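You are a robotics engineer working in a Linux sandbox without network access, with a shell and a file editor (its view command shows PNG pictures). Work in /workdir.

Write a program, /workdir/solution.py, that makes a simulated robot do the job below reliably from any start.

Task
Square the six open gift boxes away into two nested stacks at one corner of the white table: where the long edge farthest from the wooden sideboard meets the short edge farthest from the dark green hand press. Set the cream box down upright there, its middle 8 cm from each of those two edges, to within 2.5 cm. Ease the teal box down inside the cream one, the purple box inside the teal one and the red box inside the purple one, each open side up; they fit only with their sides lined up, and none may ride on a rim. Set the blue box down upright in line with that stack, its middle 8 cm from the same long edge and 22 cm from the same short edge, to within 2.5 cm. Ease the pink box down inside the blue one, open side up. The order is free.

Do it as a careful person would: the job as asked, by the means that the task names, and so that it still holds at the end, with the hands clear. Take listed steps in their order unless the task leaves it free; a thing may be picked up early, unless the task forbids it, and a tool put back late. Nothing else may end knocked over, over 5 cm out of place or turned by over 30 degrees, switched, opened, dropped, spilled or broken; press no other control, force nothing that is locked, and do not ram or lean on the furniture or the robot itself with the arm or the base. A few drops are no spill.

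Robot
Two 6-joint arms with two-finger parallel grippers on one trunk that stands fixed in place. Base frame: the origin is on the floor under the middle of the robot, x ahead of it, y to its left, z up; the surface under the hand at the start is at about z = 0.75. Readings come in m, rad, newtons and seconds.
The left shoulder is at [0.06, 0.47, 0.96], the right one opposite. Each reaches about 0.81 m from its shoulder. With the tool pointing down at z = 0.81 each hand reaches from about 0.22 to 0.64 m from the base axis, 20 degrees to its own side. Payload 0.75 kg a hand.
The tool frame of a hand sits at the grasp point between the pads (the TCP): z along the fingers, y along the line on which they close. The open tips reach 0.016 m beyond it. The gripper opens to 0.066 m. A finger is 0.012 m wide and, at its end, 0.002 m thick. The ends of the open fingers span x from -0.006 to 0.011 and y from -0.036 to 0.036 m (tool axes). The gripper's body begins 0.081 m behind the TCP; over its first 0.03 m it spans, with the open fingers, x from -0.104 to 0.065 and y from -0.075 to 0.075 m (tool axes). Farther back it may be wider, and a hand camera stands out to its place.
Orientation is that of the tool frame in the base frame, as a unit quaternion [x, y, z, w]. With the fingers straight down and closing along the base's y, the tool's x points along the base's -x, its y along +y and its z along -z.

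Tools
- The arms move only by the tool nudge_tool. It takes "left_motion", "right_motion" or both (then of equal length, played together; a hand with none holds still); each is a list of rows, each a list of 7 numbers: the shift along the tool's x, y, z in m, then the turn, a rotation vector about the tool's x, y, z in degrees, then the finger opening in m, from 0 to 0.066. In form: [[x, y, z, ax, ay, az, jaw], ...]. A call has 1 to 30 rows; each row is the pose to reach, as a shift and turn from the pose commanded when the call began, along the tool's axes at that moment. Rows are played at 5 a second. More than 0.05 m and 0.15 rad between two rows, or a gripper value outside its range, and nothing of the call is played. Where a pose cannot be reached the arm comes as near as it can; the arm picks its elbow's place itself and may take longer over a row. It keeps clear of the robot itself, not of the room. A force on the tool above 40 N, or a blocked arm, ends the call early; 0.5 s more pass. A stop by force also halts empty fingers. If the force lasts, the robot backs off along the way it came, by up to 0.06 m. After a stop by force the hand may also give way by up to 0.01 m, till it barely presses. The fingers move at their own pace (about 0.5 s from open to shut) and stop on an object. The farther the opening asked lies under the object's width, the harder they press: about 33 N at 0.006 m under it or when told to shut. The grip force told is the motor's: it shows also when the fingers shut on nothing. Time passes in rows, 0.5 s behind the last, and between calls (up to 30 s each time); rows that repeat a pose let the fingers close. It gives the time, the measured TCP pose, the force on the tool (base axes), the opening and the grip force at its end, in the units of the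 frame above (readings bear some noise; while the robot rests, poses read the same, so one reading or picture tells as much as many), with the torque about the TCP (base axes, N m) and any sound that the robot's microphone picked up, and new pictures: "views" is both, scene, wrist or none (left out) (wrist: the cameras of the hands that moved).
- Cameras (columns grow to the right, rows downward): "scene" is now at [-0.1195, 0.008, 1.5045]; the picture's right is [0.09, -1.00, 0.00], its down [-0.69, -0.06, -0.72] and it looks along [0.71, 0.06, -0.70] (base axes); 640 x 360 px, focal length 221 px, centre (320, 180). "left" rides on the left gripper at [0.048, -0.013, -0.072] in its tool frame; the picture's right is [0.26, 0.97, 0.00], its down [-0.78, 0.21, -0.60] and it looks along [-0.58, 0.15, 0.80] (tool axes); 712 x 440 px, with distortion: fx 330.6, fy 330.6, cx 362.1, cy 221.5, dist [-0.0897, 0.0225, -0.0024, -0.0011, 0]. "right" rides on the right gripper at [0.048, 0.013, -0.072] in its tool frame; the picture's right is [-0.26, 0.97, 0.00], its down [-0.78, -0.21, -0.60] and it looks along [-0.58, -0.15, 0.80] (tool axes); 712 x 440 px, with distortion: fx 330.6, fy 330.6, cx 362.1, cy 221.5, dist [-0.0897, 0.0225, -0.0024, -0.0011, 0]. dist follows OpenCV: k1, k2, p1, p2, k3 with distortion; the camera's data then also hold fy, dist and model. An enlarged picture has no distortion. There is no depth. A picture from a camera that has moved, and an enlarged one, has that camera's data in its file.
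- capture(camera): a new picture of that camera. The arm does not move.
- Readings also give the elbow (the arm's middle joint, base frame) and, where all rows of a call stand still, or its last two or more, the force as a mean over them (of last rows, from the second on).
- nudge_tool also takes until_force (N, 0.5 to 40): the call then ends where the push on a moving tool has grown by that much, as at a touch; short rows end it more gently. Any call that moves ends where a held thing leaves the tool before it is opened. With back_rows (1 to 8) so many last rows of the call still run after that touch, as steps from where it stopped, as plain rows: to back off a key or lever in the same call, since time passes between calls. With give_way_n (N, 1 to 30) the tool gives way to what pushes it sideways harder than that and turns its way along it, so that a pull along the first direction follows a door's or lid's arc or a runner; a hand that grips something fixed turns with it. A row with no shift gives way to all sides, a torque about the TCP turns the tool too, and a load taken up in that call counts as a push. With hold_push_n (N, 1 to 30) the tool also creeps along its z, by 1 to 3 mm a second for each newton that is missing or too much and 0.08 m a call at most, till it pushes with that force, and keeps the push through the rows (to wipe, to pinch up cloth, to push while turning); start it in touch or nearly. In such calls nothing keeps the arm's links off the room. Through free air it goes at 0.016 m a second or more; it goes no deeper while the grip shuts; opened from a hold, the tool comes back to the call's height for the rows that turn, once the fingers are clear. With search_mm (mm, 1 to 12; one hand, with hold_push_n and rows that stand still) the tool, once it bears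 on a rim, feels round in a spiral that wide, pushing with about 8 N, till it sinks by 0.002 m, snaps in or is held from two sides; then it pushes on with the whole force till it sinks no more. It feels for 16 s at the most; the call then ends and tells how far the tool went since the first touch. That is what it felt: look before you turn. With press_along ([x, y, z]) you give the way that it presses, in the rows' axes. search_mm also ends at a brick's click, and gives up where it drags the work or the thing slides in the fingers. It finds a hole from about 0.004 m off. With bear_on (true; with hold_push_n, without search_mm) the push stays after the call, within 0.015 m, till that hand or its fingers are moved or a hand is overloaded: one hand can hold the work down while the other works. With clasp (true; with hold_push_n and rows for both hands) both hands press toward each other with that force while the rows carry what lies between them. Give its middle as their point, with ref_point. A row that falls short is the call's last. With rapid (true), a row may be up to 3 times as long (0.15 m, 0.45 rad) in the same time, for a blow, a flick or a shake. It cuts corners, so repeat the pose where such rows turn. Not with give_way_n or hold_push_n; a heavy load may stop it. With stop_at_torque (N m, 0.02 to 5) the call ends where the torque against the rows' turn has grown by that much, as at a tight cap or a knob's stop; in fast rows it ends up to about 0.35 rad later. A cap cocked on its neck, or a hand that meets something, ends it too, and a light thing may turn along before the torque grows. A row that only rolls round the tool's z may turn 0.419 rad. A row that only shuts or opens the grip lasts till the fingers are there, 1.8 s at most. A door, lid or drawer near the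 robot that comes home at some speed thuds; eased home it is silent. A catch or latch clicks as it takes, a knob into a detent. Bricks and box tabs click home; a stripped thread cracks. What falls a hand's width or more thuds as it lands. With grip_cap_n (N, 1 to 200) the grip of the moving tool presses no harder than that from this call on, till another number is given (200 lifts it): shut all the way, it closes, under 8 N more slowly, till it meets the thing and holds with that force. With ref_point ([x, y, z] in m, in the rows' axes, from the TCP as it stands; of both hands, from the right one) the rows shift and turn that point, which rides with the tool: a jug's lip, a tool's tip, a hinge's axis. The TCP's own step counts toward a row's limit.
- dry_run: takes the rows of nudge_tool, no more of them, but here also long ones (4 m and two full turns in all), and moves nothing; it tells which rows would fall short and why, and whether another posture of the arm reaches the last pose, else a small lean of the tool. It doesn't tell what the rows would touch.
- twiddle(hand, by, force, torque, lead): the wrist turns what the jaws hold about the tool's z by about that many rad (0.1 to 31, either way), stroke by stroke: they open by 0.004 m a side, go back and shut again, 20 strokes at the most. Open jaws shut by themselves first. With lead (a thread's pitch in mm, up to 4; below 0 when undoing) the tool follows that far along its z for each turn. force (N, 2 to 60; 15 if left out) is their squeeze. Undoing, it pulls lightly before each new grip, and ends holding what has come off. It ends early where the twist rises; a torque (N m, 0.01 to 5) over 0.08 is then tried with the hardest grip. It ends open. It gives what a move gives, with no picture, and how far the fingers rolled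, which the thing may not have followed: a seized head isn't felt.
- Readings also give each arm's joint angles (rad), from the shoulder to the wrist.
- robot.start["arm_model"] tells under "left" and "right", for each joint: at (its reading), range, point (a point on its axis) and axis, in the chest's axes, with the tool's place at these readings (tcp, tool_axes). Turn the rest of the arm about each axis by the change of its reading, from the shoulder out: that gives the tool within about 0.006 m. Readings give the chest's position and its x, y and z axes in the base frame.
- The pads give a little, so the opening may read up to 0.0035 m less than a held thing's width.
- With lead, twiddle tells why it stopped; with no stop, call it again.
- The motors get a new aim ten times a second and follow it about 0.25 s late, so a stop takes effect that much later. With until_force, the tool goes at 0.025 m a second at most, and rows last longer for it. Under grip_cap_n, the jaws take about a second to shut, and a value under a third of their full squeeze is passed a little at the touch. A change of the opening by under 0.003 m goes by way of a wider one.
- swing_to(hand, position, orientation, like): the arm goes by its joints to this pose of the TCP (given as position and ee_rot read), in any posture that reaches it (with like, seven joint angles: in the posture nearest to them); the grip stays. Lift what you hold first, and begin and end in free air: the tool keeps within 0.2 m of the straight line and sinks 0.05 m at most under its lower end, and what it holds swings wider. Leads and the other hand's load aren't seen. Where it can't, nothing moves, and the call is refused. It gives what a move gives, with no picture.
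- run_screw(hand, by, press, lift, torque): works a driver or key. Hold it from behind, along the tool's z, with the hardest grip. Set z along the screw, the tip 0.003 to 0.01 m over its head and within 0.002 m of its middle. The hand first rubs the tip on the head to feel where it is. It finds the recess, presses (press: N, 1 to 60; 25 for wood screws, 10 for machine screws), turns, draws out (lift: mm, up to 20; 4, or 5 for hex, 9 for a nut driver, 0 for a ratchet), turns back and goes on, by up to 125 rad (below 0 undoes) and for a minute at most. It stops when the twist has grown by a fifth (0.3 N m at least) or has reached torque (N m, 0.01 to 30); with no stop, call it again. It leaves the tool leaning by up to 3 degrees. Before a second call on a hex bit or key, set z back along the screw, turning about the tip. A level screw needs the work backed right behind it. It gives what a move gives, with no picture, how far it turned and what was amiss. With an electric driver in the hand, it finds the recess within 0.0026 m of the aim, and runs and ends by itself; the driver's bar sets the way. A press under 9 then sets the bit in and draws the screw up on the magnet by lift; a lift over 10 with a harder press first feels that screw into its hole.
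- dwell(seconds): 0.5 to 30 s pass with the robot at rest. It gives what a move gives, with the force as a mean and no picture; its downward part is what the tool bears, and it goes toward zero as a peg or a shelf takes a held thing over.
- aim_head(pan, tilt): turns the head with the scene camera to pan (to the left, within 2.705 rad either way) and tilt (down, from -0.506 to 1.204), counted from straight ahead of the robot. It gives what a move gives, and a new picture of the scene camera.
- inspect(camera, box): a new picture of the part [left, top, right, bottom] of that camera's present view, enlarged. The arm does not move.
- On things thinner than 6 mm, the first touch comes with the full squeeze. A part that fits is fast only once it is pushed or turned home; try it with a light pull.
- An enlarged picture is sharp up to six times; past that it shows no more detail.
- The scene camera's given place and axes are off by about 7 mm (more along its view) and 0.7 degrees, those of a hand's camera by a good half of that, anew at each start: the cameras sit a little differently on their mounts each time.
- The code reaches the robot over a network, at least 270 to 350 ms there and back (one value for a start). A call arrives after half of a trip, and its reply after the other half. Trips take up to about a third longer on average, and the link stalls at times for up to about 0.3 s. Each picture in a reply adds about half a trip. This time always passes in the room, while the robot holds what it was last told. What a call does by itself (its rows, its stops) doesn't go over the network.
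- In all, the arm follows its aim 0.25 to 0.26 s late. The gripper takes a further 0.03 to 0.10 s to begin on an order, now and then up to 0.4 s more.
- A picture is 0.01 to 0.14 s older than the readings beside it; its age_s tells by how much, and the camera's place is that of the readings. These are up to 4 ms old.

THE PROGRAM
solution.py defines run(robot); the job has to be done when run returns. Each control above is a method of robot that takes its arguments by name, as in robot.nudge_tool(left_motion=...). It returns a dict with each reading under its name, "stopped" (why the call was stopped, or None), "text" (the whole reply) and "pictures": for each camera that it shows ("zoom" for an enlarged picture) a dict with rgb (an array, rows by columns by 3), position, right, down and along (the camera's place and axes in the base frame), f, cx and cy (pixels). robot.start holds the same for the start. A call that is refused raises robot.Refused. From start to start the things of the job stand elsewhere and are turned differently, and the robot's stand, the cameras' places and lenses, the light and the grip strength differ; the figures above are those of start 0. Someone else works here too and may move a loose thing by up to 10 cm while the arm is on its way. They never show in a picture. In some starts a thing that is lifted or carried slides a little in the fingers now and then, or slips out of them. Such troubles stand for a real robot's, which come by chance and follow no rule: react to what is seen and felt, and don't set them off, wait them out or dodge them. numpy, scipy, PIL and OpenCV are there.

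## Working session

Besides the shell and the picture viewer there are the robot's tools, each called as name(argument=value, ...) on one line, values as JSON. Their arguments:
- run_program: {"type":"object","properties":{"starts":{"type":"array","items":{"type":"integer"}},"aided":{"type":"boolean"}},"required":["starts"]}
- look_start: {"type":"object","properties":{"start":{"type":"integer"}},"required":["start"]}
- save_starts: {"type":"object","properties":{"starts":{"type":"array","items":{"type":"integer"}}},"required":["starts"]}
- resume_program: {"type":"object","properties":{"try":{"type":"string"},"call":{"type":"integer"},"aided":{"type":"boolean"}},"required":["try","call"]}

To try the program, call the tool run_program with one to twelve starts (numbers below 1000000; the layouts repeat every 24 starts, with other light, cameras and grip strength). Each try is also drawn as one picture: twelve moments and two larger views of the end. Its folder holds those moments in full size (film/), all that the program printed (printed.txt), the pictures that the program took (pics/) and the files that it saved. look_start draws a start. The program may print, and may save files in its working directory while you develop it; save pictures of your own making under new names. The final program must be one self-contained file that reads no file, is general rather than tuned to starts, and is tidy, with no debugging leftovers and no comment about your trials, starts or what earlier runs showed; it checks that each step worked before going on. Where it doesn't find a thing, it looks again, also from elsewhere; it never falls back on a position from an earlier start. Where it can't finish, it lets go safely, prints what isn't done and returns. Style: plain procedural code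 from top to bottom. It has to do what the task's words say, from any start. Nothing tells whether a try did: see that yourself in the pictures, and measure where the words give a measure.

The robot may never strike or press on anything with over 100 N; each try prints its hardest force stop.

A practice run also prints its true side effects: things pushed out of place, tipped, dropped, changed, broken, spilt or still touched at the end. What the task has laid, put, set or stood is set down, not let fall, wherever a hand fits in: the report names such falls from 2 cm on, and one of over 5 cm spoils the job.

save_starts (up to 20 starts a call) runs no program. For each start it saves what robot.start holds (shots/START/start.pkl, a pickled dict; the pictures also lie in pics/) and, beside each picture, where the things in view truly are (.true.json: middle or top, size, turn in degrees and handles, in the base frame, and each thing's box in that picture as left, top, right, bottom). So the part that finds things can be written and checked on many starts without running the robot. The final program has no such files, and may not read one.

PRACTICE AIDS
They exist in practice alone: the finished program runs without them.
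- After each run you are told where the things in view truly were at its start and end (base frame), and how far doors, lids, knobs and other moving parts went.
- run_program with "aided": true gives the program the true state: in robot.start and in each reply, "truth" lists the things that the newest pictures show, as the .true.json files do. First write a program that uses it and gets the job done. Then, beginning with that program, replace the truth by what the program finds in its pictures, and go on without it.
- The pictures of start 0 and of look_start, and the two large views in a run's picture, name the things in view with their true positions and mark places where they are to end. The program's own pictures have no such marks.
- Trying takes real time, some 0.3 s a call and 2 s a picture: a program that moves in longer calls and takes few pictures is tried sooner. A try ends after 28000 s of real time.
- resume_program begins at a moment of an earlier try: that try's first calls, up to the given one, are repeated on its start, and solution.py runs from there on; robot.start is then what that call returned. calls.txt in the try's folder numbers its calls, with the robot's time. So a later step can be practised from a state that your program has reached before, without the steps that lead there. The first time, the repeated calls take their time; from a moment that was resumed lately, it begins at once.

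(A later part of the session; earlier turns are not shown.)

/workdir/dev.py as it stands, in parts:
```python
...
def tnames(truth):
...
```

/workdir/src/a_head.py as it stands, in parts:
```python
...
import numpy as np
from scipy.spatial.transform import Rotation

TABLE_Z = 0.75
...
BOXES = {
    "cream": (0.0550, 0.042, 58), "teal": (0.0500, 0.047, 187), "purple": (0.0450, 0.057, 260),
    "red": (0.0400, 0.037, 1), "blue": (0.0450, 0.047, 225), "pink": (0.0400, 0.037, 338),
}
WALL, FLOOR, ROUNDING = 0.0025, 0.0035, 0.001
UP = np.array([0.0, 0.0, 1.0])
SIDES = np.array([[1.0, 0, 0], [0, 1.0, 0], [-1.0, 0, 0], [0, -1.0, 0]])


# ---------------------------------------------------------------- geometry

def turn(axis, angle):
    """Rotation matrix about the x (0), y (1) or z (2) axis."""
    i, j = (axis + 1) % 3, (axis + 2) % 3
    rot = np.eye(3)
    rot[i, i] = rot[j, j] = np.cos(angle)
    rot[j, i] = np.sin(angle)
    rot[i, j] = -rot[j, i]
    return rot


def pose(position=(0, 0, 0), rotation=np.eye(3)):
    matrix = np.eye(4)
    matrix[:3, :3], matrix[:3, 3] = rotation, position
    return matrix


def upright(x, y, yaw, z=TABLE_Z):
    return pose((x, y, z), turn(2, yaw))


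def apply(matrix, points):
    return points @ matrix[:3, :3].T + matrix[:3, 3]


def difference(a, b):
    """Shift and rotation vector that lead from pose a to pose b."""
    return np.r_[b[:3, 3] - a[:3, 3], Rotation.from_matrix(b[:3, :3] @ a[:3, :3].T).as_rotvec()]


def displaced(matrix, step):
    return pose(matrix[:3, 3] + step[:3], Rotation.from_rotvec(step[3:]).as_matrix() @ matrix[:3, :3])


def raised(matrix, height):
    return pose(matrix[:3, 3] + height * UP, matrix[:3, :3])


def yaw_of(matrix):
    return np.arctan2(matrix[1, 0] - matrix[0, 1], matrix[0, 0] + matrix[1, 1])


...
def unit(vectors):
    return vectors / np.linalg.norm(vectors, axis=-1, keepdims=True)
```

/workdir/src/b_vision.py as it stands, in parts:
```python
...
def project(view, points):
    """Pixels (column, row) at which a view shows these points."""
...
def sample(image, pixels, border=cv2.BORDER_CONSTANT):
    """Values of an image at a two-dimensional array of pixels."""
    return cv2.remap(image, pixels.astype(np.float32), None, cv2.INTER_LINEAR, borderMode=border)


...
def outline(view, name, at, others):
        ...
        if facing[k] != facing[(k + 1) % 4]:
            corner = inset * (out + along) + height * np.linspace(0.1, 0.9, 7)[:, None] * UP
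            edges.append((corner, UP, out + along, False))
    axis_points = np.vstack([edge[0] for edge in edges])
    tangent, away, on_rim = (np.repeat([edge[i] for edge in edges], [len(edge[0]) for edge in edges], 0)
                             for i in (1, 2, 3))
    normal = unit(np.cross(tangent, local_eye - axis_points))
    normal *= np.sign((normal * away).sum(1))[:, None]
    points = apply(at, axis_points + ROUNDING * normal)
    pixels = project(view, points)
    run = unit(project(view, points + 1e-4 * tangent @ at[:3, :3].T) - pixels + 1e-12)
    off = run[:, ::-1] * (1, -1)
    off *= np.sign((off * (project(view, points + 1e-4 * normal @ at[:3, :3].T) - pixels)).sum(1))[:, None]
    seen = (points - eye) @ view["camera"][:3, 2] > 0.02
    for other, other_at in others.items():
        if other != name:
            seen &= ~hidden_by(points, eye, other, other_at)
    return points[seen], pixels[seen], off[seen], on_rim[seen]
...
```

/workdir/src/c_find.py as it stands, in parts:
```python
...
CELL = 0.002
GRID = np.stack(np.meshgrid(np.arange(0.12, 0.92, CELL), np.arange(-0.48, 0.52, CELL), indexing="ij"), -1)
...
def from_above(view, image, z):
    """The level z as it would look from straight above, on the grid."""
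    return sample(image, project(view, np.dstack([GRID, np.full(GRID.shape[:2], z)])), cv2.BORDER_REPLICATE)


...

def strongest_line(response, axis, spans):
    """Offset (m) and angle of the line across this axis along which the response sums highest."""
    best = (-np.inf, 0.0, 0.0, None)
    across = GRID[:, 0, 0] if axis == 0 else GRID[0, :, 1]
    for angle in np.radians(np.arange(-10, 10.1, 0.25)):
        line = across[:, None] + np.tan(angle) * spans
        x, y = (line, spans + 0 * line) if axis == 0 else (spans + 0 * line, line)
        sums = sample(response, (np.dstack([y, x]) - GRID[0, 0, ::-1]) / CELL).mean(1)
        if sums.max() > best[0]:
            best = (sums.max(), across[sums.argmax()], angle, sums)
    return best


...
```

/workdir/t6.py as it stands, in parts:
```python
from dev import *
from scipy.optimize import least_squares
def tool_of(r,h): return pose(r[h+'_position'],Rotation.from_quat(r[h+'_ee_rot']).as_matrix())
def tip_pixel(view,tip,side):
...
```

```bash
cd /workdir; python3 - <<'E'
p='src/b_vision.py';s=open(p).read()
s=s.replace("""    points = apply(at, axis_points + ROUNDING * normal)
""","""    inward = on_rim & ((away[:, :2] * axis_points[:, :2]).sum(1) < 0)
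    points = apply(at, axis_points + ROUNDING * np.where(inward, 0.6, 1.0)[:, None] * normal)
""")
open(p,'w').write(s)
p='src/c_find.py';s=open(p).read()
s=s[:s.index('def strongest_line')]+'''def line_profile(image, axis, offsets, spans, angle):
    """A grid image along parallel lines that cross this axis at these offsets; one row for each line."""
    line = offsets[:, None] + np.tan(angle) * spans
    rows, columns = (line, spans + 0 * line) if axis == 0 else (spans + 0 * line, line)
    return sample(image, (np.dstack([columns, rows]) - GRID[0, 0, ::-1]) / CELL)


def find_corner(view):
    """Pose of the table's near left corner, x along the short edge and y along the long one, or None.

    The robot stands at the long edge away from the sideboard, with the hand press far to its right.
    """
    top = from_above(view, cv2.GaussianBlur(view["image"], (0, 0), 0.8), TABLE_Z)
    free = from_above(view, view["free"], TABLE_Z)
    white = np.log(np.clip(top.min(2) - 1.5 * np.maximum(top[..., 0] - top[..., 2], 0), 0.05, 1.2))
    rise_x, rise_y = (np.clip(slope, -0.15, 0.15) * free for slope in np.gradient(white))
    xs, ys, along_front = GRID[:, 0, 0], GRID[0, :, 1], np.arange(-0.3, 0.2, CELL)
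    angles = np.radians(np.arange(-10, 10.1, 0.2))
    scores = np.array([line_profile(rise_x, 0, xs, along_front, angle).mean(1) for angle in angles])
    a, i = np.unravel_index(scores.argmax(), scores.shape)
    # The table top shows a front face; its upper edge is the last step before the even surface.
    behind = xs[i] + np.arange(-0.006, 0.032, CELL / 2)
    steps = np.abs(np.median(line_profile(np.gradient(top.mean(2), axis=0), 0, behind, along_front, angles[a]), 1))
    peaks = np.flatnonzero((steps[1:-1] > 0.025) & (steps[1:-1] >= np.maximum(steps[:-2], steps[2:])))
    if scores.max() < 0.05 or not len(peaks):
        return None
    front = behind[peaks[-1] + 1]
    along_left = front + np.arange(0.01, 0.42, CELL)
    falls = np.average(-line_profile(rise_y, 1, ys, along_left, -angles[a]), axis=1,
                       weights=np.where(along_left < front + 0.15, 3, 1))
    if falls.max() < 0.04:
        return None
    slope = np.tan(angles[a])
    return upright(*np.linalg.solve([[1, -slope], [slope, 1]], [front, ys[falls.argmax()]]), -angles[a])


def find_fingertip(view, side):
    """Pixel of the leading corner of a wide open finger, in a view whose camera is given in the tool frame."""
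    tip = TIP_CORNER + (0, side * WIDE_OPEN / 2, 0)
    guess = project(view, tip)
    way = unit(project(view, tip + 1e-3 * np.array([1, -0.7 * side, 0.5])) - guess)
    window = guess + np.dstack(np.meshgrid(*[np.arange(-60, 60, 1 / 3)] * 2))
    colours = sample(cv2.GaussianBlur(view["image"], (0, 0), 0.5), window)
    level = colours.max(2) + 2.5 * np.maximum(np.ptp(cv2.blur(colours, (7, 7)), axis=2) - 0.05, 0)
    dark = cv2.morphologyEx((level < 0.42).astype(np.uint8), cv2.MORPH_OPEN, np.ones((4, 4), np.uint8))
    count, labels, stats, _ = cv2.connectedComponentsWithStats(dark)
    if count < 2:
        return None
    finger = window[labels == 1 + stats[1:, cv2.CC_STAT_AREA].argmax()]
    corner = finger[np.argsort(finger @ way)[-4:]].mean(0)
    ring = corner + 7 * np.array([turn(2, angle)[:2, :2] @ way for angle in np.radians(np.arange(0, 360, 10))])
    around = sample(level, (ring[None] - window[0, 0]) * 3)[0]
    clear = around[np.r_[-8:9]].min() > 0.48 and 6 <= (around < 0.42).sum() <= 13
    return corner if clear and np.abs(corner - guess).max() < 52 else None

'''
open(p,'w').write(s)
p='src/a_head.py';s=open(p).read()
s=s.replace("from scipy.spatial.transform","from scipy.optimize import least_squares\nfrom scipy.spatial.transform")
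s=s.replace('''SIDES = np.array([[1.0, 0, 0], [0, 1.0, 0], [-1.0, 0, 0], [0, -1.0, 0]])
''','''SIDES = np.array([[1.0, 0, 0], [0, 1.0, 0], [-1.0, 0, 0], [0, -1.0, 0]])
# What goes inside what, and where the two outer boxes go: from the long edge and from the short edge.
HOSTS = {"teal": "cream", "purple": "teal", "red": "purple", "pink": "blue"}
PLACES = {"cream": (0.08, 0.08), "blue": (0.08, 0.22)}

# The robot: the sense of each arm's joints, its links, and the gripper in the tool frame.
SENSE = {"left": -1.0, "right": 1.0}
OTHER = {"left": "right", "right": "left"}
UPPER_ARM, CRANK, FOREARM, HAND = 0.30585, 0.196, 0.3, 0.1997
WIDE_OPEN = 0.066
TIP_MIDDLE, TIP_CORNER = np.array([0.0025, 0, 0.016]), np.array([0.0085, 0, 0.016])


class Setback(Exception):
    """A step did not go as planned; the scene has to be looked at afresh."""
''')
s=s.replace('''    rot = np.eye(3)
    rot[i, i] = rot[j, j] = np.cos(angle)
    rot[j, i] = np.sin(angle)
    rot[i, j] = -rot[j, i]
''','''    rot = np.zeros(np.shape(angle) + (3, 3)) + np.eye(3)
    rot[..., i, i] = rot[..., j, j] = np.cos(angle)
    rot[..., j, i], rot[..., i, j] = np.sin(angle), -np.sin(angle)
''')
open(p,'w').write(s)
E
cat > src/d_arm.py <<'E'

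# ---------------------------------------------------------------- the arms

def shoulder_of(hand):
    return np.array([0.06, -0.47 * SENSE[hand], 0.96])


def tool_pose(hand, q):
    """Forward kinematics of the six joints."""
    sense = SENSE[hand]
    waist = turn(2, sense * q[0])
    forearm = waist @ turn(1, q[1] + q[2])
    tool = forearm @ turn(2, sense * q[3]) @ turn(1, q[4]) @ turn(2, sense * q[5])
    links = UPPER_ARM * waist @ turn(1, q[1] + CRANK) + FOREARM * forearm + HAND * tool
    return pose(shoulder_of(hand) + links[:, 2], tool)


def joints_for(hand, tools):
    """Inverse kinematics of one pose or many; a pose out of reach gives the arm stretched toward it."""
    sense = SENSE[hand]
    wrist = tools[..., :3, 3] - HAND * tools[..., :3, 2] - shoulder_of(hand)
    cosine = ((wrist ** 2).sum(-1) - UPPER_ARM ** 2 - FOREARM ** 2) / (2 * UPPER_ARM * FOREARM)
    bend = np.arccos(np.clip(cosine, -1, np.cos(0.12)))
    lean = (np.arctan2(np.hypot(wrist[..., 0], wrist[..., 1]), wrist[..., 2])
            - np.arctan2(FOREARM * np.sin(bend), UPPER_ARM + FOREARM * np.cos(bend)))
    heading = np.arctan2(wrist[..., 1], wrist[..., 0])
    rest = np.swapaxes(turn(2, heading) @ turn(1, lean + bend), -1, -2) @ tools[..., :3, :3]
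    return np.stack([sense * heading, lean - CRANK, bend + CRANK,
                     sense * np.arctan2(rest[..., 1, 2], rest[..., 0, 2]), np.arccos(np.clip(rest[..., 2, 2], -1, 1)),
                     sense * np.arctan2(rest[..., 2, 1], -rest[..., 2, 0])], -1)


def stretch_of(q):
    """Distance from the shoulder to the wrist."""
    return np.sqrt(UPPER_ARM ** 2 + FOREARM ** 2 + 2 * UPPER_ARM * FOREARM * np.cos(q[..., 2] - CRANK))


def friction_lag(q, way):
    """How far each joint rests beyond its aim after turning this way (+1 or -1), through weight and friction."""
    lever = UPPER_ARM * np.sin(q[1] + CRANK) + FOREARM * np.sin(q[1] + q[2])
    sag = np.array([0, -3 + 58 * lever, 6, 0, 0.5, 0])
    friction = np.array([2.4, 4 + 33 * lever, 8, 2.7, 4, 2.7])
    return (sag - way * friction) / 1000


def joints_now(state, hand):
    return np.delete(state["readings"][hand + "_joint angles"], 2)


def true_tool(state, hand):
    """Where the tool is held to be: its reading, corrected by what the cameras last showed."""
    return displaced(tool_pose(hand, joints_now(state, hand)), state[hand]["error"])


def note_tool(state, hand, seen):
    state[hand]["error"] = difference(tool_pose(hand, joints_now(state, hand)), seen)


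def keep(state, reply):
    state["readings"].update({key: value for key, value in reply.items() if key != "pictures"})
    return reply


def play(state, hand, aims, jaw, look=False):
    """Send the arm through these joint aims, one to a row."""
    arm = state[hand]
    arm["jaw"] = arm["jaw"] if jaw is None else jaw
    tools = [arm["aim"]]
    for q in aims:
        last, step = tools[-1], difference(tools[-1], tool_pose(hand, q))
        count = int(max(np.linalg.norm(step[:3]) / 0.048, np.linalg.norm(step[3:]) / 0.14)) + 1
        tools += [displaced(last, step * (k + 1) / count) for k in range(count)]
    for first in range(1, len(tools), 30):
        rows = []
        for tool in tools[first:first + 30]:
            step = difference(np.eye(4), np.linalg.inv(arm["aim"]) @ tool)
            rows.append([*step[:3].tolist(), *np.degrees(step[3:]).tolist(), float(arm["jaw"])])
        views = "wrist" if look and first + 30 >= len(tools) else "none"
        reply = keep(state, state["robot"].nudge_tool(**{hand + "_motion": rows}, views=views))
        arm["aim"], arm["parked"] = tools[first + len(rows) - 1], False
        if reply["stopped"]:
            arm["aim"] = tool_pose(hand, joints_now(state, hand))
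            raise Setback(f"the {hand} arm was stopped: {reply['stopped']}")
    return reply["pictures"][hand] if look else None


def follow(state, hand, path, jaw=None, look=False, touching=False):
    """Take the joints along a path, aiming each one ahead by its friction, and learn from where they end."""
    arm, start = state[hand], joints_now(state, hand)
    way = np.where(np.diff(np.vstack([start, path]), axis=0) >= 0, 1, -1)
    busy = np.abs(path - start).max(0) > 0.0008
    resting = start - joints_for(hand, arm["aim"])
    lags = np.array([np.where(busy, friction_lag(q, w) + arm["learned"][(w > 0) * 1, range(6)], resting)
                     for q, w in zip(path, way)])
    picture = play(state, hand, [start - lags[0], *(path - lags), path[-1] - lags[-1]], jaw, look)
    if not touching:
        miss = np.clip(joints_now(state, hand) - path[-1], -0.006, 0.006)
        arm["learned"][(way[-1] > 0) * 1, range(6)] += 0.6 * miss * busy
        arm["learned"] = np.clip(arm["learned"], -0.015, 0.015)
    return picture


def eased(count):
    t = np.arange(1, count + 1) / count
    return t * t * (3 - 2 * t)


def move(state, hand, goals, speed=0.1, **options):
    """Move the tool in straight lines through these true poses."""
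    tools = [tool_pose(hand, joints_now(state, hand))]
    for goal in goals:
        last, step = tools[-1], difference(tools[-1], displaced(goal, -state[hand]["error"]))
        length = max(np.linalg.norm(step[:3]), 0.25 * np.linalg.norm(step[3:]))
        tools += [displaced(last, t * step) for t in eased(int(5 * length / speed) + 2)]
    path = joints_for(hand, np.array(tools))
    if np.abs(np.diff(path, axis=0)).max() > 1.0 or np.abs(path[:, 5]).max() > 3.04:
        raise Setback(f"the {hand} wrist cannot turn that far")
    return follow(state, hand, path[1:], **options)


def travel(state, hand, goal, **options):
    """Take the empty hand to a true pose by its joints, well above the table."""
    start, end = joints_now(state, hand), joints_for(hand, displaced(goal, -state[hand]["error"]))
    count = int((np.abs(end - start) / [0.07, 0.07, 0.1, 0.1, 0.1, 0.1]).max()) + 3
    return follow(state, hand, start + eased(count)[:, None] * (end - start), **options)


def set_jaw(state, hand, jaw, look=False):
    return play(state, hand, [joints_for(hand, state[hand]["aim"])] * 3, jaw, look)


def lookout(hand):
    """The pose in which a hand rests: out of the head's view of the boxes, its own camera on them."""
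    sense = SENSE[hand]
    return pose((0.31, -0.30 if hand == "right" else 0.48, 1.03),
                turn(2, sense * np.radians(75)) @ turn(1, np.radians(163)))


def park(state, hand):
    """Lift the empty hand clear and take it to its lookout."""
    arm, goal = state[hand], lookout(hand)
    if arm["parked"]:
        return
    if arm["aim"] is not None:
        now = true_tool(state, hand)
        if now[2, 3] < 0.93:
            move(state, hand, [raised(now, 0.94 - now[2, 3])])
        travel(state, hand, displaced(goal, arm["error"]), jaw=WIDE_OPEN)
    # A swing ends at an absolute aim, from which the relative rows are reckoned again.
    keep(state, state["robot"].swing_to(hand=hand, position=goal[:3, 3].tolist(),
                                        orientation=Rotation.from_matrix(goal[:3, :3]).as_quat().tolist(),
                                        like=np.insert(joints_for(hand, goal), 2, 0).tolist()))
    arm.update(aim=goal, parked=True, eye=None)

E
cat > src/e_plan.py <<'E'

# ---------------------------------------------------------------- choosing grips

GRIP_DEPTH = {"cream": 0.012, "teal": 0.008, "purple": 0.010, "red": 0.006, "blue": 0.012, "pink": 0.006}
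APPROACH_JAW = 0.02
FINGER_POINTS = np.array([[0.0025 + sx * (0.006 + 0.25 * up), sy * (APPROACH_JAW / 2 + 0.002 + 0.5 * up), 0.016 - up]
                          for up in (0, 0.01, 0.02, 0.035, 0.05) for sx in (-1, 1) for sy in (-1, 1)])
BODY_POINTS = np.array([[x, y, -0.081] for x in (-0.104, -0.06, 0, 0.065) for y in (-0.075, -0.035, 0, 0.035, 0.075)]
                       + [[0.06, y, -0.066] for y in (-0.02, 0.02)])


def contents(state, name):
    """The boxes that lie inside this one, from the outermost in."""
    inner = [n for n, host in state["inside"].items() if host == name]
    return inner + contents(state, inner[0]) if inner else []


def gap_between(a, a_at, b, b_at):
    """The gap between the footprints of two boxes; below zero they overlap."""
    gaps = []
    for one, one_at, two, two_at in ((a, a_at, b, b_at), (b, b_at, a, a_at)):
        corners = apply(np.linalg.inv(one_at) @ two_at, BOXES[two][0] * (SIDES + np.roll(SIDES, 1, 0)))
        gaps.append((corners @ SIDES.T).min(0).max() - BOXES[one][0])
    return max(gaps)


def grips_on(hand, name, depth):
    """All pinches on the walls of a box: tool poses in the box's frame, and a cost for each."""
    half, height, _ = BOXES[name]
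    tools, costs = [], []
    for k, out in enumerate(SIDES):
        for flip in (1, -1):
            closing = flip * SENSE[hand] * out
            square = np.column_stack([np.cross(closing, -UP), closing, -UP])
            for lean in np.radians(np.arange(-48, 49, 8)):
                for along in (0, 0.3, -0.3):
                    rotation = square @ turn(1, lean)
                    tip = ((half - WALL / 2) * out + along * half * SIDES[(k + 1) % 4]
                           + (height - depth + 0.006 * abs(np.sin(lean))) * UP)
                    tools.append(pose(tip - rotation @ TIP_MIDDLE, rotation))
                    costs.append((lean / 0.35) ** 2 + 1.5 * abs(along) + 0.8 * (flip < 0))
    return np.array(tools), np.array(costs)


def stance_costs(state, hand, tools, obstacles):
    """A cost for standing with the tool in each of these poses, infinite where it cannot; and the joints."""
    q = joints_for(hand, tools)
    lifted = tools.copy()
    lifted[:, 2, 3] += 0.07
    stretch = np.maximum(stretch_of(q), stretch_of(joints_for(hand, lifted)))
    cost = (np.maximum(stretch - 0.53, 0) / 0.025) ** 2 + (np.maximum(np.abs(q[:, 5]) - 2.4, 0) / 0.3) ** 2
    cost[(stretch > 0.597) | (stretch < 0.22) | (q[:, 4] < 0.35) | (np.abs(q[:, 5]) > 2.85) | (q[:, 1] > 1.18)] = np.inf
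    points = np.vstack([FINGER_POINTS, BODY_POINTS]) @ np.swapaxes(tools[:, :3, :3], 1, 2) + tools[:, None, :3, 3]
    lowest = points[:, len(FINGER_POINTS):, 2].min(1) - TABLE_Z
    cost += np.where(lowest < 0.035, np.inf, (np.maximum(0.085 - lowest, 0) / 0.02) ** 2)
    for name, at in obstacles.items():
        local = apply(np.linalg.inv(at), points)
        room = np.maximum(np.abs(local[..., :2]).max(-1) - BOXES[name][0], local[..., 2] - BOXES[name][1]).min(1)
        cost += np.where(room < -0.004, np.inf, (np.maximum(0.012 - room, 0) / 0.005) ** 2)
    return cost, q


def plan_carry(state, name, start, goal, host=None):
    """The best way to take a box from one pose to another: (cost, hand, grip, goal turned by quarters)."""
    load = [name] + contents(state, name)
    others = {n: at for n, at in state["boxes"].items() if n not in load}
    stack = [n for n in others if n == host or host in contents(state, n)]
    best = (np.inf, None, None, None)
    for hand in SENSE:
        grips, costs = grips_on(hand, name, GRIP_DEPTH[name])
        at_start, q_start = stance_costs(state, hand, start @ grips, others)
        for quarter in range(4):
            end = goal @ pose(rotation=turn(2, quarter * np.pi / 2))
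            at_end, q_end = stance_costs(state, hand, end @ grips, {n: others[n] for n in others if n not in stack})
            twist = abs(yaw_of(end @ np.linalg.inv(start)))
            total = costs * (2 if host else 1) + at_start + at_end + 0.4 * twist ** 2
            total[(np.abs(q_end - q_start)[:, 5] > 2.9) | (twist > 2.5)] = np.inf
            if total.min() < best[0]:
                best = (total.min(), hand, grips[total.argmin()], end)
    return best


def place_of(state, name):
    """Where the task wants one of the two outer boxes."""
    from_long, from_short = PLACES[name]
    return state["corner"] @ pose((from_long, -from_short, 0))


def goal_of(state, name):
    return raised(state["boxes"][HOSTS[name]], FLOOR) if name in HOSTS else place_of(state, name)


def free_spots(state, name, reserved):
    """Poses on the bare front part of the table where this box can stand for a while."""
    load = [name] + contents(state, name)
    taken = [(n, at) for n, at in state["boxes"].items() if n not in load] + [(n, place_of(state, n)) for n in reserved]
    spots = [state["corner"] @ pose((x, -y, 0))
             for x in np.arange(0.07, 0.26, 0.03) for y in np.arange(0.07, 0.62, 0.03)]
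    return [spot for spot in spots if all(gap_between(name, spot, n, at) > 0.025 for n, at in taken)]


def plan_by_way_of_spot(state, name, reserved):
    """The best first leg to a free spot from which the box can go on to its goal, with the cost of both legs."""
    start, goal, best = state["boxes"][name], goal_of(state, name), (np.inf, None, None, None)

    def farthest_reach(spot):
        return sum(min(max(np.linalg.norm((at[:3, 3] - shoulder_of(hand))[:2]), 0.45)
                       + max(np.linalg.norm((spot[:3, 3] - shoulder_of(hand))[:2]), 0.45) for hand in SENSE) ** 4
                   for at in (start, goal))

    for spot in sorted(free_spots(state, name, reserved), key=farthest_reach)[:12]:
        first = plan_carry(state, name, start, spot)
        if first[0] < best[0]:
            cost = first[0] + plan_carry(state, name, spot, goal, HOSTS.get(name))[0]
            best = min(best, (cost, *first[1:]), key=lambda plan: plan[0])
    return best

E
cat > t8.py <<'E'
from dev import *
import json
def layout(s):
    T={}
    for c in ('scene','left','right'):
      for ss in (s,s+24):
        if ss<40:
          for t in json.load(open(f'shots/{ss}/pics/000_{c}.true.json'))['things']: T[(t['name'],tuple(t.get('centre',t.get('top'))))]=t
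    st=[t for t in T.values() if t['name'].startswith('table')]
    top=st[0]['top'] if st else {7:[0.46,-0.65],17:[0.36,-0.65]}[s]
    return tnames(list(T.values())),upright(top[0]-0.13,top[1]+0.98,0)
def desc(pl):
    g=pl[2];return '%s%.1f/%d'%(pl[1][0],pl[0],round(np.degrees(np.arccos(-g[2,2])))) if pl[1] else 'none'
if __name__=='__main__':
  for s in range(24):
    B,c=layout(s);S={'boxes':B,'corner':c,'inside':{}};o=[];t0=time.time()
    for n in ['cream','teal','purple','red','blue','pink']:
        d=plan_carry(S,n,B[n],goal_of(S,n),HOSTS.get(n));x=n[:2]+':'+desc(d)
        if d[0]>6:
            r=plan_by_way_of_spot(S,n,[]);x+='|'+desc(r)
            if r[1]:x+='+'+desc(plan_carry(S,n,r[3],goal_of(S,n),HOSTS.get(n)))
        B[n]=goal_of(S,n)
        if n in HOSTS:S['inside'][n]=HOSTS[n]
        o.append(x)
    print(s,' '.join(o),'%.0fs'%(time.time()-t0))
E
python3 t8.py
```

```text
0 cr:l0.2/8 te:l0.5/8 pu:l7.3/32|l4.6/32+l0.3/8 re:l12.5/32|r1.2/16+l0.3/8 bl:l6.5/32|l6.7/32+l0.2/8 pi:r1.4/16 3s
1 cr:l0.2/8 te:l0.1/0 pu:l6.3/32|l3.5/32+l0.0/0 re:r8.8/32|r0.3/8+l0.0/0 bl:l2.8/24 pi:r0.5/8 2s
2 cr:l0.0/0 te:l0.3/0 pu:l3.1/24 re:l9.0/32|r1.2/16+l0.3/8 bl:l3.0/24 pi:r8.3/32|r10.0/24+r7.8/32 2s
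3 cr:l0.1/0 te:l0.0/0 pu:l4.3/24 re:r8.6/32|r0.1/0+l0.0/0 bl:l6.0/32|l6.8/32+r0.1/0 pi:r0.4/8 2s
4 cr:l0.0/0 te:l0.2/0 pu:l0.6/0 re:l15.4/40|r0.2/8+l0.1/0 bl:l5.6/32 pi:r1.9/16 1s
5 cr:l0.0/0 te:l0.2/0 pu:l2.1/16 re:l6.8/32|r0.1/0+l0.1/0 bl:l6.8/32|l6.8/32+l0.0/0 pi:r2.0/16 1s
6 cr:l0.0/0 te:l0.0/0 pu:l0.7/8 re:l7.1/32|r0.2/0+l0.1/0 bl:l3.9/24 pi:r3.1/24 1s
7 cr:l0.0/0 te:l0.0/0 pu:l2.8/16 re:l6.4/24|r1.1/16+l0.3/8 bl:l3.0/24 pi:l12.0/32|r12.3/24+r7.8/32 2s
8 cr:l0.1/0 te:l0.2/0 pu:l2.3/16 re:r6.8/32|r0.2/0+l0.0/0 bl:l7.6/32|l7.6/32+l0.0/0 pi:r0.0/0 1s
9 cr:l0.0/0 te:l0.0/0 pu:l2.1/16 re:l3.1/24 bl:l1.8/24 pi:r5.0/24 0s
10 cr:l0.1/0 te:l0.0/0 pu:l0.7/0 re:l12.5/32|r0.3/8+l0.0/0 bl:l0.7/8 pi:r4.9/24 1s
11 cr:l0.0/0 te:l0.0/0 pu:l0.1/0 re:l1.5/8 bl:l3.9/32 pi:l4.9/24 0s
12 cr:l0.0/0 te:l0.0/0 pu:l0.7/0 re:l11.7/32|r0.2/0+l0.0/0 bl:l1.5/24 pi:r1.1/8 1s
13 cr:l1.7/24 te:l0.0/0 pu:l7.0/32|r3.6/32+l0.0/0 re:r9.3/32|r0.2/0+l0.0/0 bl:l3.6/32 pi:r0.5/0 2s
14 cr:l0.1/0 te:l0.0/0 pu:l0.3/8 re:r12.9/32|r0.1/0+l0.0/0 bl:l1.2/16 pi:r1.3/8 1s
15 cr:l0.0/0 te:l0.0/0 pu:l1.3/16 re:l3.8/24 bl:l2.8/24 pi:r2.0/16 0s
16 cr:l0.0/0 te:l0.0/0 pu:l0.0/0 re:l7.5/32|r0.0/0+l0.0/0 bl:l1.3/16 pi:r1.2/8 1s
17 cr:l0.0/0 te:l0.0/0 pu:l0.2/0 re:l0.4/0 bl:l0.0/0 pi:l3.2/24 0s
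18 cr:l0.0/0 te:l0.0/0 pu:l1.4/16 re:r7.3/24|r0.1/0+l0.0/0 bl:l1.0/16 pi:r0.0/0 1s
19 cr:l0.1/0 te:l0.0/0 pu:l0.1/0 re:l11.5/32|r0.0/0+l0.0/0 bl:l1.9/24 pi:r1.3/16 1s
20 cr:l0.1/0 te:l0.0/0 pu:l1.8/16 re:r6.6/32|r0.0/0+l0.0/0 bl:l3.5/32 pi:r0.0/0 1s
21 cr:l0.1/0 te:l0.0/0 pu:l0.1/0 re:l6.1/24|r0.0/0+l0.0/0 bl:l3.4/24 pi:r0.9/8 1s
22 cr:l0.0/0 te:l0.0/0 pu:l1.0/8 re:l1.3/16 bl:l9.2/40|l9.2/40+l0.0/0 pi:l6.6/24|l4.2/32+l0.0/0 2s
23 cr:l0.2/0 te:l0.0/0 pu:l0.0/0 re:l12.7/32|r0.0/0+l0.0/0 bl:l1.6/24 pi:l3.2/24 1s
```

```bash
cd /workdir && ls && wc -l src/*.py && cat src/a_head.py src/b_vision.py
```

```text
dev.py
exp
mont.py
pics
runs
shots
solution.py
src
start0
t1.py
t2.py
t3.py
t4.py
t5.py
t6.py
t7.py
t8.py
tab.py
v
   91 src/a_head.py
  232 src/b_vision.py
  133 src/c_find.py
  154 src/d_arm.py
  117 src/e_plan.py
  727 total
"""Square six open gift boxes away into two nested stacks at a corner of the table.

A box is wider than the gripper, so it is carried by a pinch on one wall. Boxes are found
by fitting their known shape to pictures. The hand's own camera guides each pinch; the head
camera and the camera of the idle hand together guide each box into its place.
Poses are 4 x 4 matrices; a box's pose is that of the middle of its underside.
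"""
import cv2
import numpy as np
from scipy.optimize import least_squares
from scipy.spatial.transform import Rotation

TABLE_Z = 0.75
# Half width, height (m) and hue (degrees) of each box.
BOXES = {
    "cream": (0.0550, 0.042, 58), "teal": (0.0500, 0.047, 187), "purple": (0.0450, 0.057, 260),
    "red": (0.0400, 0.037, 1), "blue": (0.0450, 0.047, 225), "pink": (0.0400, 0.037, 338),
}
WALL, FLOOR, ROUNDING = 0.0025, 0.0035, 0.001
UP = np.array([0.0, 0.0, 1.0])
SIDES = np.array([[1.0, 0, 0], [0, 1.0, 0], [-1.0, 0, 0], [0, -1.0, 0]])
# What goes inside what, and where the two outer boxes go: from the long edge and from the short edge.
HOSTS = {"teal": "cream", "purple": "teal", "red": "purple", "pink": "blue"}
PLACES = {"cream": (0.08, 0.08), "blue": (0.08, 0.22)}

# The robot: the sense of each arm's joints, its links, and the gripper in the tool frame.
SENSE = {"left": -1.0, "right": 1.0}
OTHER = {"left": "right", "right": "left"}
UPPER_ARM, CRANK, FOREARM, HAND = 0.30585, 0.196, 0.3, 0.1997
WIDE_OPEN = 0.066
TIP_MIDDLE, TIP_CORNER = np.array([0.0025, 0, 0.016]), np.array([0.0085, 0, 0.016])


class Setback(Exception):
    """A step did not go as planned; the scene has to be looked at afresh."""


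# ---------------------------------------------------------------- geometry

def turn(axis, angle):
    """Rotation matrix about the x (0), y (1) or z (2) axis."""
    i, j = (axis + 1) % 3, (axis + 2) % 3
    rot = np.zeros(np.shape(angle) + (3, 3)) + np.eye(3)
    rot[..., i, i] = rot[..., j, j] = np.cos(angle)
    rot[..., j, i], rot[..., i, j] = np.sin(angle), -np.sin(angle)
    return rot


def pose(position=(0, 0, 0), rotation=np.eye(3)):
    matrix = np.eye(4)
    matrix[:3, :3], matrix[:3, 3] = rotation, position
    return matrix


def upright(x, y, yaw, z=TABLE_Z):
    return pose((x, y, z), turn(2, yaw))


def apply(matrix, points):
    return points @ matrix[:3, :3].T + matrix[:3, 3]


def difference(a, b):
    """Shift and rotation vector that lead from pose a to pose b."""
    return np.r_[b[:3, 3] - a[:3, 3], Rotation.from_matrix(b[:3, :3] @ a[:3, :3].T).as_rotvec()]


def displaced(matrix, step):
    return pose(matrix[:3, 3] + step[:3], Rotation.from_rotvec(step[3:]).as_matrix() @ matrix[:3, :3])


def raised(matrix, height):
    return pose(matrix[:3, 3] + height * UP, matrix[:3, :3])


def yaw_of(matrix):
    return np.arctan2(matrix[1, 0] - matrix[0, 1], matrix[0, 0] + matrix[1, 1])


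def tilt_of(matrix):
    return np.arccos(np.clip(matrix[2, 2], -1, 1))


def square_angle(angle):
    """An angle between two squares, brought within 45 degrees."""
    return (angle + np.pi / 4) % (np.pi / 2) - np.pi / 4


def unit(vectors):
    return vectors / np.linalg.norm(vectors, axis=-1, keepdims=True)


# ---------------------------------------------------------------- pictures

def camera_of(picture):
    """The pose that the robot reports for a picture's camera."""
    axes = np.column_stack([picture[k] for k in ("right", "down", "along")])
    return pose(picture["position"], Rotation.from_matrix(axes).as_matrix())


def make_view(picture, camera):
    """A white-balanced picture, with a mask that leaves out the black robot."""
    rgb = np.asarray(picture["rgb"], np.float32)
    pixels = rgb[::4, ::4].reshape(-1, 3)
    grey = pixels.mean(1)
    neutral = (np.ptp(pixels, axis=1) < 0.3 * grey) & (pixels.max(1) < 252) & (grey > 70)
    white = np.full(3, 200.0)
    if neutral.sum() > 50:
        white = np.median(pixels[neutral & (grey >= np.median(grey[neutral]))], axis=0)
    image = (rgb / white).astype(np.float32)
    smooth = cv2.blur(image, (3, 3))
    dark = (smooth.max(2) < 0.34) & (np.ptp(smooth, axis=2) < 0.065)
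    dark = cv2.morphologyEx(dark.astype(np.uint8), cv2.MORPH_OPEN, np.ones((7, 7), np.uint8))
    return {
        "camera": camera, "image": image, "f": picture["f"], "maps": {},
        "centre": np.array([picture["cx"], picture["cy"]]) - 0.5,
        "dist": np.asarray(picture.get("dist", np.zeros(5))),
        "free": 1 - cv2.dilate(dark, np.ones((7, 7), np.uint8)).astype(np.float32),
    }


def project(view, points):
    """Pixels (column, row) at which a view shows these points."""
    local = (points - view["camera"][:3, 3]) @ view["camera"][:3, :3]
    depth = np.maximum(local[..., 2], 1e-3)
    x, y = np.clip(local[..., 0] / depth, -3, 3), np.clip(local[..., 1] / depth, -3, 3)
    k1, k2, p1, p2 = view["dist"][:4]
    r2 = x * x + y * y
    radial = 1 + k1 * r2 + k2 * r2 * r2
    bent = [x * radial + 2 * p1 * x * y + p2 * (r2 + 2 * x * x),
            y * radial + 2 * p2 * x * y + p1 * (r2 + 2 * y * y)]
    return view["centre"] + view["f"] * np.stack(bent, -1)


def sample(image, pixels, border=cv2.BORDER_CONSTANT):
    """Values of an image at a two-dimensional array of pixels."""
    return cv2.remap(image, pixels.astype(np.float32), None, cv2.INTER_LINEAR, borderMode=border)


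def tint(colours, name):
    """How strongly white-balanced colours show the hue of a box."""
    hue = np.radians(BOXES[name][2])
    a = colours @ np.float32([0.816, -0.408, -0.408])
    b = colours @ np.float32([0.0, 0.707, -0.707])
    along, across = a * np.cos(hue) + b * np.sin(hue), b * np.cos(hue) - a * np.sin(hue)
    if name == "cream":
        return np.clip(along - 0.7 * np.abs(across), -0.03, 0.14).astype(np.float32)
    return np.maximum(along - 1.3 * np.abs(across), 0).astype(np.float32)


def edge_maps(view, name, blur):
    """Tint and brightness of a view, blurred, as two channels."""
    if (name, blur) not in view["maps"]:
        if name not in view["maps"]:
            view["maps"][name] = np.dstack([tint(view["image"], name), np.minimum(view["image"].mean(2), 1.5)])
        view["maps"][name, blur] = cv2.GaussianBlur(view["maps"][name], (0, 0), blur)
    return view["maps"][name, blur]


# ---------------------------------------------------------------- fitting boxes to pictures

def hidden_by(points, eye, name, at):
    """Which points lie behind a wall or the floor of this box, as seen from the eye."""
    half, height, _ = BOXES[name]
    back = np.linalg.inv(at)
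    start, ray = apply(back, points), apply(back, eye) - apply(back, points)
    hidden = np.zeros(len(points), bool)
    middle = half - WALL / 2
    for axis, level in ((0, middle), (0, -middle), (1, middle), (1, -middle), (2, FLOOR / 2)):
        t = (level - start[:, axis]) / np.where(np.abs(ray[:, axis]) < 1e-9, 1e-9, ray[:, axis])
        hit = start + t[:, None] * ray
        hidden |= ((t > 0) & (t < 1) & (np.abs(hit[:, :2]).max(1) < half + 0.001)
                   & (hit[:, 2] > -0.001) & (hit[:, 2] < height + 0.0015))
    return hidden


def outline(view, name, at, others):
    """Visible points where the box's coloured paper ends in this view.

    Returns the points, their pixels, the direction in the picture that leads off the paper,
    and whether each lies on the rim.
    """
    half, height, _ = BOXES[name]
    eye = view["camera"][:3, 3]
    local_eye = apply(np.linalg.inv(at), eye)
    facing = SIDES @ local_eye > half
    inset, spread = half - ROUNDING, np.linspace(-0.93, 0.93, 16)[:, None]
    edges = []
    for k, out in enumerate(SIDES):
        along = SIDES[(k + 1) % 4]
        line = inset * (out + spread * along)
        rim = line + (height - ROUNDING) * UP
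        if local_eye[2] > height:
            edges.append((rim, along, -out, True))
        if facing[k] != (local_eye[2] > height) or (facing[k] and name == "cream"):
            edges.append((rim, along, out if local_eye[2] > height else UP, True))
        if facing[k] != (local_eye[2] < 0):
            edges.append((line + ROUNDING * UP, along, out - UP, False))
        if facing[k] != facing[(k + 1) % 4]:
            corner = inset * (out + along) + height * np.linspace(0.1, 0.9, 7)[:, None] * UP
            edges.append((corner, UP, out + along, False))
    axis_points = np.vstack([edge[0] for edge in edges])
    tangent, away, on_rim = (np.repeat([edge[i] for edge in edges], [len(edge[0]) for edge in edges], 0)
                             for i in (1, 2, 3))
    normal = unit(np.cross(tangent, local_eye - axis_points))
    normal *= np.sign((normal * away).sum(1))[:, None]
    inward = on_rim & ((away[:, :2] * axis_points[:, :2]).sum(1) < 0)
    points = apply(at, axis_points + ROUNDING * np.where(inward, 0.6, 1.0)[:, None] * normal)
    pixels = project(view, points)
    run = unit(project(view, points + 1e-4 * tangent @ at[:3, :3].T) - pixels + 1e-12)
    off = run[:, ::-1] * (1, -1)
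    off *= np.sign((off * (project(view, points + 1e-4 * normal @ at[:3, :3].T) - pixels)).sum(1))[:, None]
    seen = (points - eye) @ view["camera"][:3, 2] > 0.02
    for other, other_at in others.items():
        if other != name:
            seen &= ~hidden_by(points, eye, other, other_at)
    return points[seen], pixels[seen], off[seen], on_rim[seen]


def edge_response(view, name, before, after, on_rim, blur):
    """Strength of the step off the box's paper between two arrays of pixels; about 1 for a clear edge."""
    maps = edge_maps(view, name, blur)
    drop = sample(maps, before, cv2.BORDER_REPLICATE) - sample(maps, after, cv2.BORDER_REPLICATE)
    if name == "cream":
        light = np.where(on_rim[:, None], drop[..., 1], 0.6 * np.abs(drop[..., 1]))
        strength = (drop[..., 0] + 0.3 * light) / 0.03
    else:
        strength = (drop[..., 0] - 0.25 * on_rim[:, None] * np.minimum(drop[..., 1], 0)) / 0.045
    return np.maximum(strength, 0) * (sample(view["free"], (before + after) / 2) > 0.99)


def measure_edges(view, name, at, others, reach):
    """For each visible outline point, the offset in pixels to the edge found near it."""
    points, pixels, off, on_rim = outline(view, name, at, others)
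    if len(points):
        usable = sample(view["free"], pixels[None])[0] > 0.99
        points, pixels, off, on_rim = points[usable], pixels[usable], off[usable], on_rim[usable]
    if not len(points):
        return points, off, np.zeros(0), np.zeros(0)
    blur = 0.7 if reach < 3 else 1.2 if reach < 8 else 2.0
    offsets = np.linspace(-2.5, 2.5, 31) * max(reach, 1.5)
    middle = pixels[:, None] + offsets[:, None] * off[:, None]
    half_step, run = (0.4 + 0.6 * blur) * off[:, None], (off[:, ::-1] * (1, -1))[:, None]
    response = np.mean([edge_response(view, name, middle + s * run - half_step, middle + s * run + half_step,
                                      on_rim, blur) for s in (-3, -1.5, 0, 1.5, 3)], axis=0)
    left, centre, right = response[:, :-2], response[:, 1:-1], response[:, 2:]
    merit = np.tanh(centre) * np.exp(-0.5 * (offsets[1:-1] / reach) ** 2) * (centre > left) * (centre >= right)
    best = np.arange(len(points)), merit.argmax(1)
    bend = np.minimum(left[best] - 2 * centre[best] + right[best], -1e-6)
    fine = np.clip(0.5 * (left[best] - right[best]) / bend, -0.5, 0.5)
    offset = offsets[1:-1][best[1]] + fine * (offsets[1] - offsets[0])
    weight = np.tanh(centre[best]) ** 2 * (merit[best] > 0) / (1 + (offset / (0.7 * reach)) ** 2) ** 2
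    return points, off, offset, weight


def refine(views, boxes, box_play, camera_play, reaches, fixed=()):
    """Move boxes and cameras, in place, until the outlines lie on the pictures' edges.

    box_play (by name) and camera_play (one for each view) hold six standard deviations, three
    for a shift and three for a turn. Boxes named in fixed are measured, but stay as they are.
    """
    names = list(box_play)
    play = np.maximum(np.concatenate([box_play[n] for n in names] + list(camera_play)), 1e-6)
    prior = [boxes[n] for n in names] + [view["camera"] for view in views]
    for reach in reaches:
        now = [boxes[n] for n in names] + [view["camera"] for view in views]
        normal = np.diag(play ** -2.0)
        pull = np.concatenate([difference(a, b) for a, b in zip(now, prior)]) / play ** 2
        for v, view in enumerate(views):
            eye, axes = view["camera"][:3, 3], view["camera"][:3, :3]
            for name in names + list(fixed):
                points, off, offset, weight = measure_edges(view, name, boxes[name], boxes, reach)
                local = (points - eye) @ axes
                slope = np.column_stack([off, -(off * local[:, :2]).sum(1) / local[:, 2]])
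                slope = view["f"] / local[:, 2:] * slope @ axes.T
                rows = np.zeros((len(points), len(play)))
                c = 6 * (len(names) + v)
                rows[:, c:c + 6] = -np.hstack([slope, np.cross(points - eye, slope)])
                if name in box_play:
                    b = 6 * names.index(name)
                    rows[:, b:b + 6] = np.hstack([slope, np.cross(points - boxes[name][:3, 3], slope)])
                weighted = rows.T * weight / max(reach, 1.0) ** 2
                normal += weighted @ rows
                pull += weighted @ offset
        steps = np.linalg.solve(normal, pull).reshape(-1, 6)
        for name, step in zip(names, steps):
            boxes[name] = displaced(boxes[name], step)
        for view, step in zip(views, steps[len(names):]):
            view["camera"] = displaced(view["camera"], step)


def agreement(view, name, boxes):
    """The share of the box's visible outline that lies on edges, and how many points are visible."""
    weight = measure_edges(view, name, boxes[name], boxes, 2.0)[3]
    return (float(np.mean(weight > 0.12)) if len(weight) else 0.0), len(weight)


def best_shift(view, names, boxes, span, stride=3):
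    """The shift of the picture, in pixels, that brings the outlines of these boxes onto edges."""
    steps = np.arange(-(span // stride), span // stride + 1) * stride
    shifts = np.stack(np.meshgrid(steps, steps), -1).reshape(-1, 2)
    score = np.zeros(len(shifts))
    for name in names:
        _, pixels, off, on_rim = (part[::2] for part in outline(view, name, boxes[name], boxes))
        if len(pixels):
            middle, half_step = pixels[:, None] + shifts, 2.0 * off[:, None]
            score += np.tanh(edge_response(view, name, middle - half_step, middle + half_step, on_rim, 2.0)).sum(0)
    return shifts[score.argmax()], score.max()


def aim_camera(view, names, boxes, span, rolls=(0.0,)):
    """Coarsely turn a view's camera, in place, so that it shows these boxes where they are seen."""
    given, trials = view["camera"], []
    target = np.mean([boxes[n][:3, 3] for n in names], axis=0)
    sight = unit(target - given[:3, 3])
    for roll in rolls:
        view["camera"] = displaced(given, np.r_[0, 0, 0, roll * sight])
        trials.append((*best_shift(view, names, boxes, span), view["camera"]))
    shift, _, view["camera"] = max(trials, key=lambda trial: trial[1])
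    local = sight @ view["camera"][:3, :3]
    seen = unit(local / local[2] + np.r_[shift / view["f"], 0]) @ view["camera"][:3, :3].T
    view["camera"] = displaced(view["camera"], np.r_[0, 0, 0, np.cross(seen, sight)])
```

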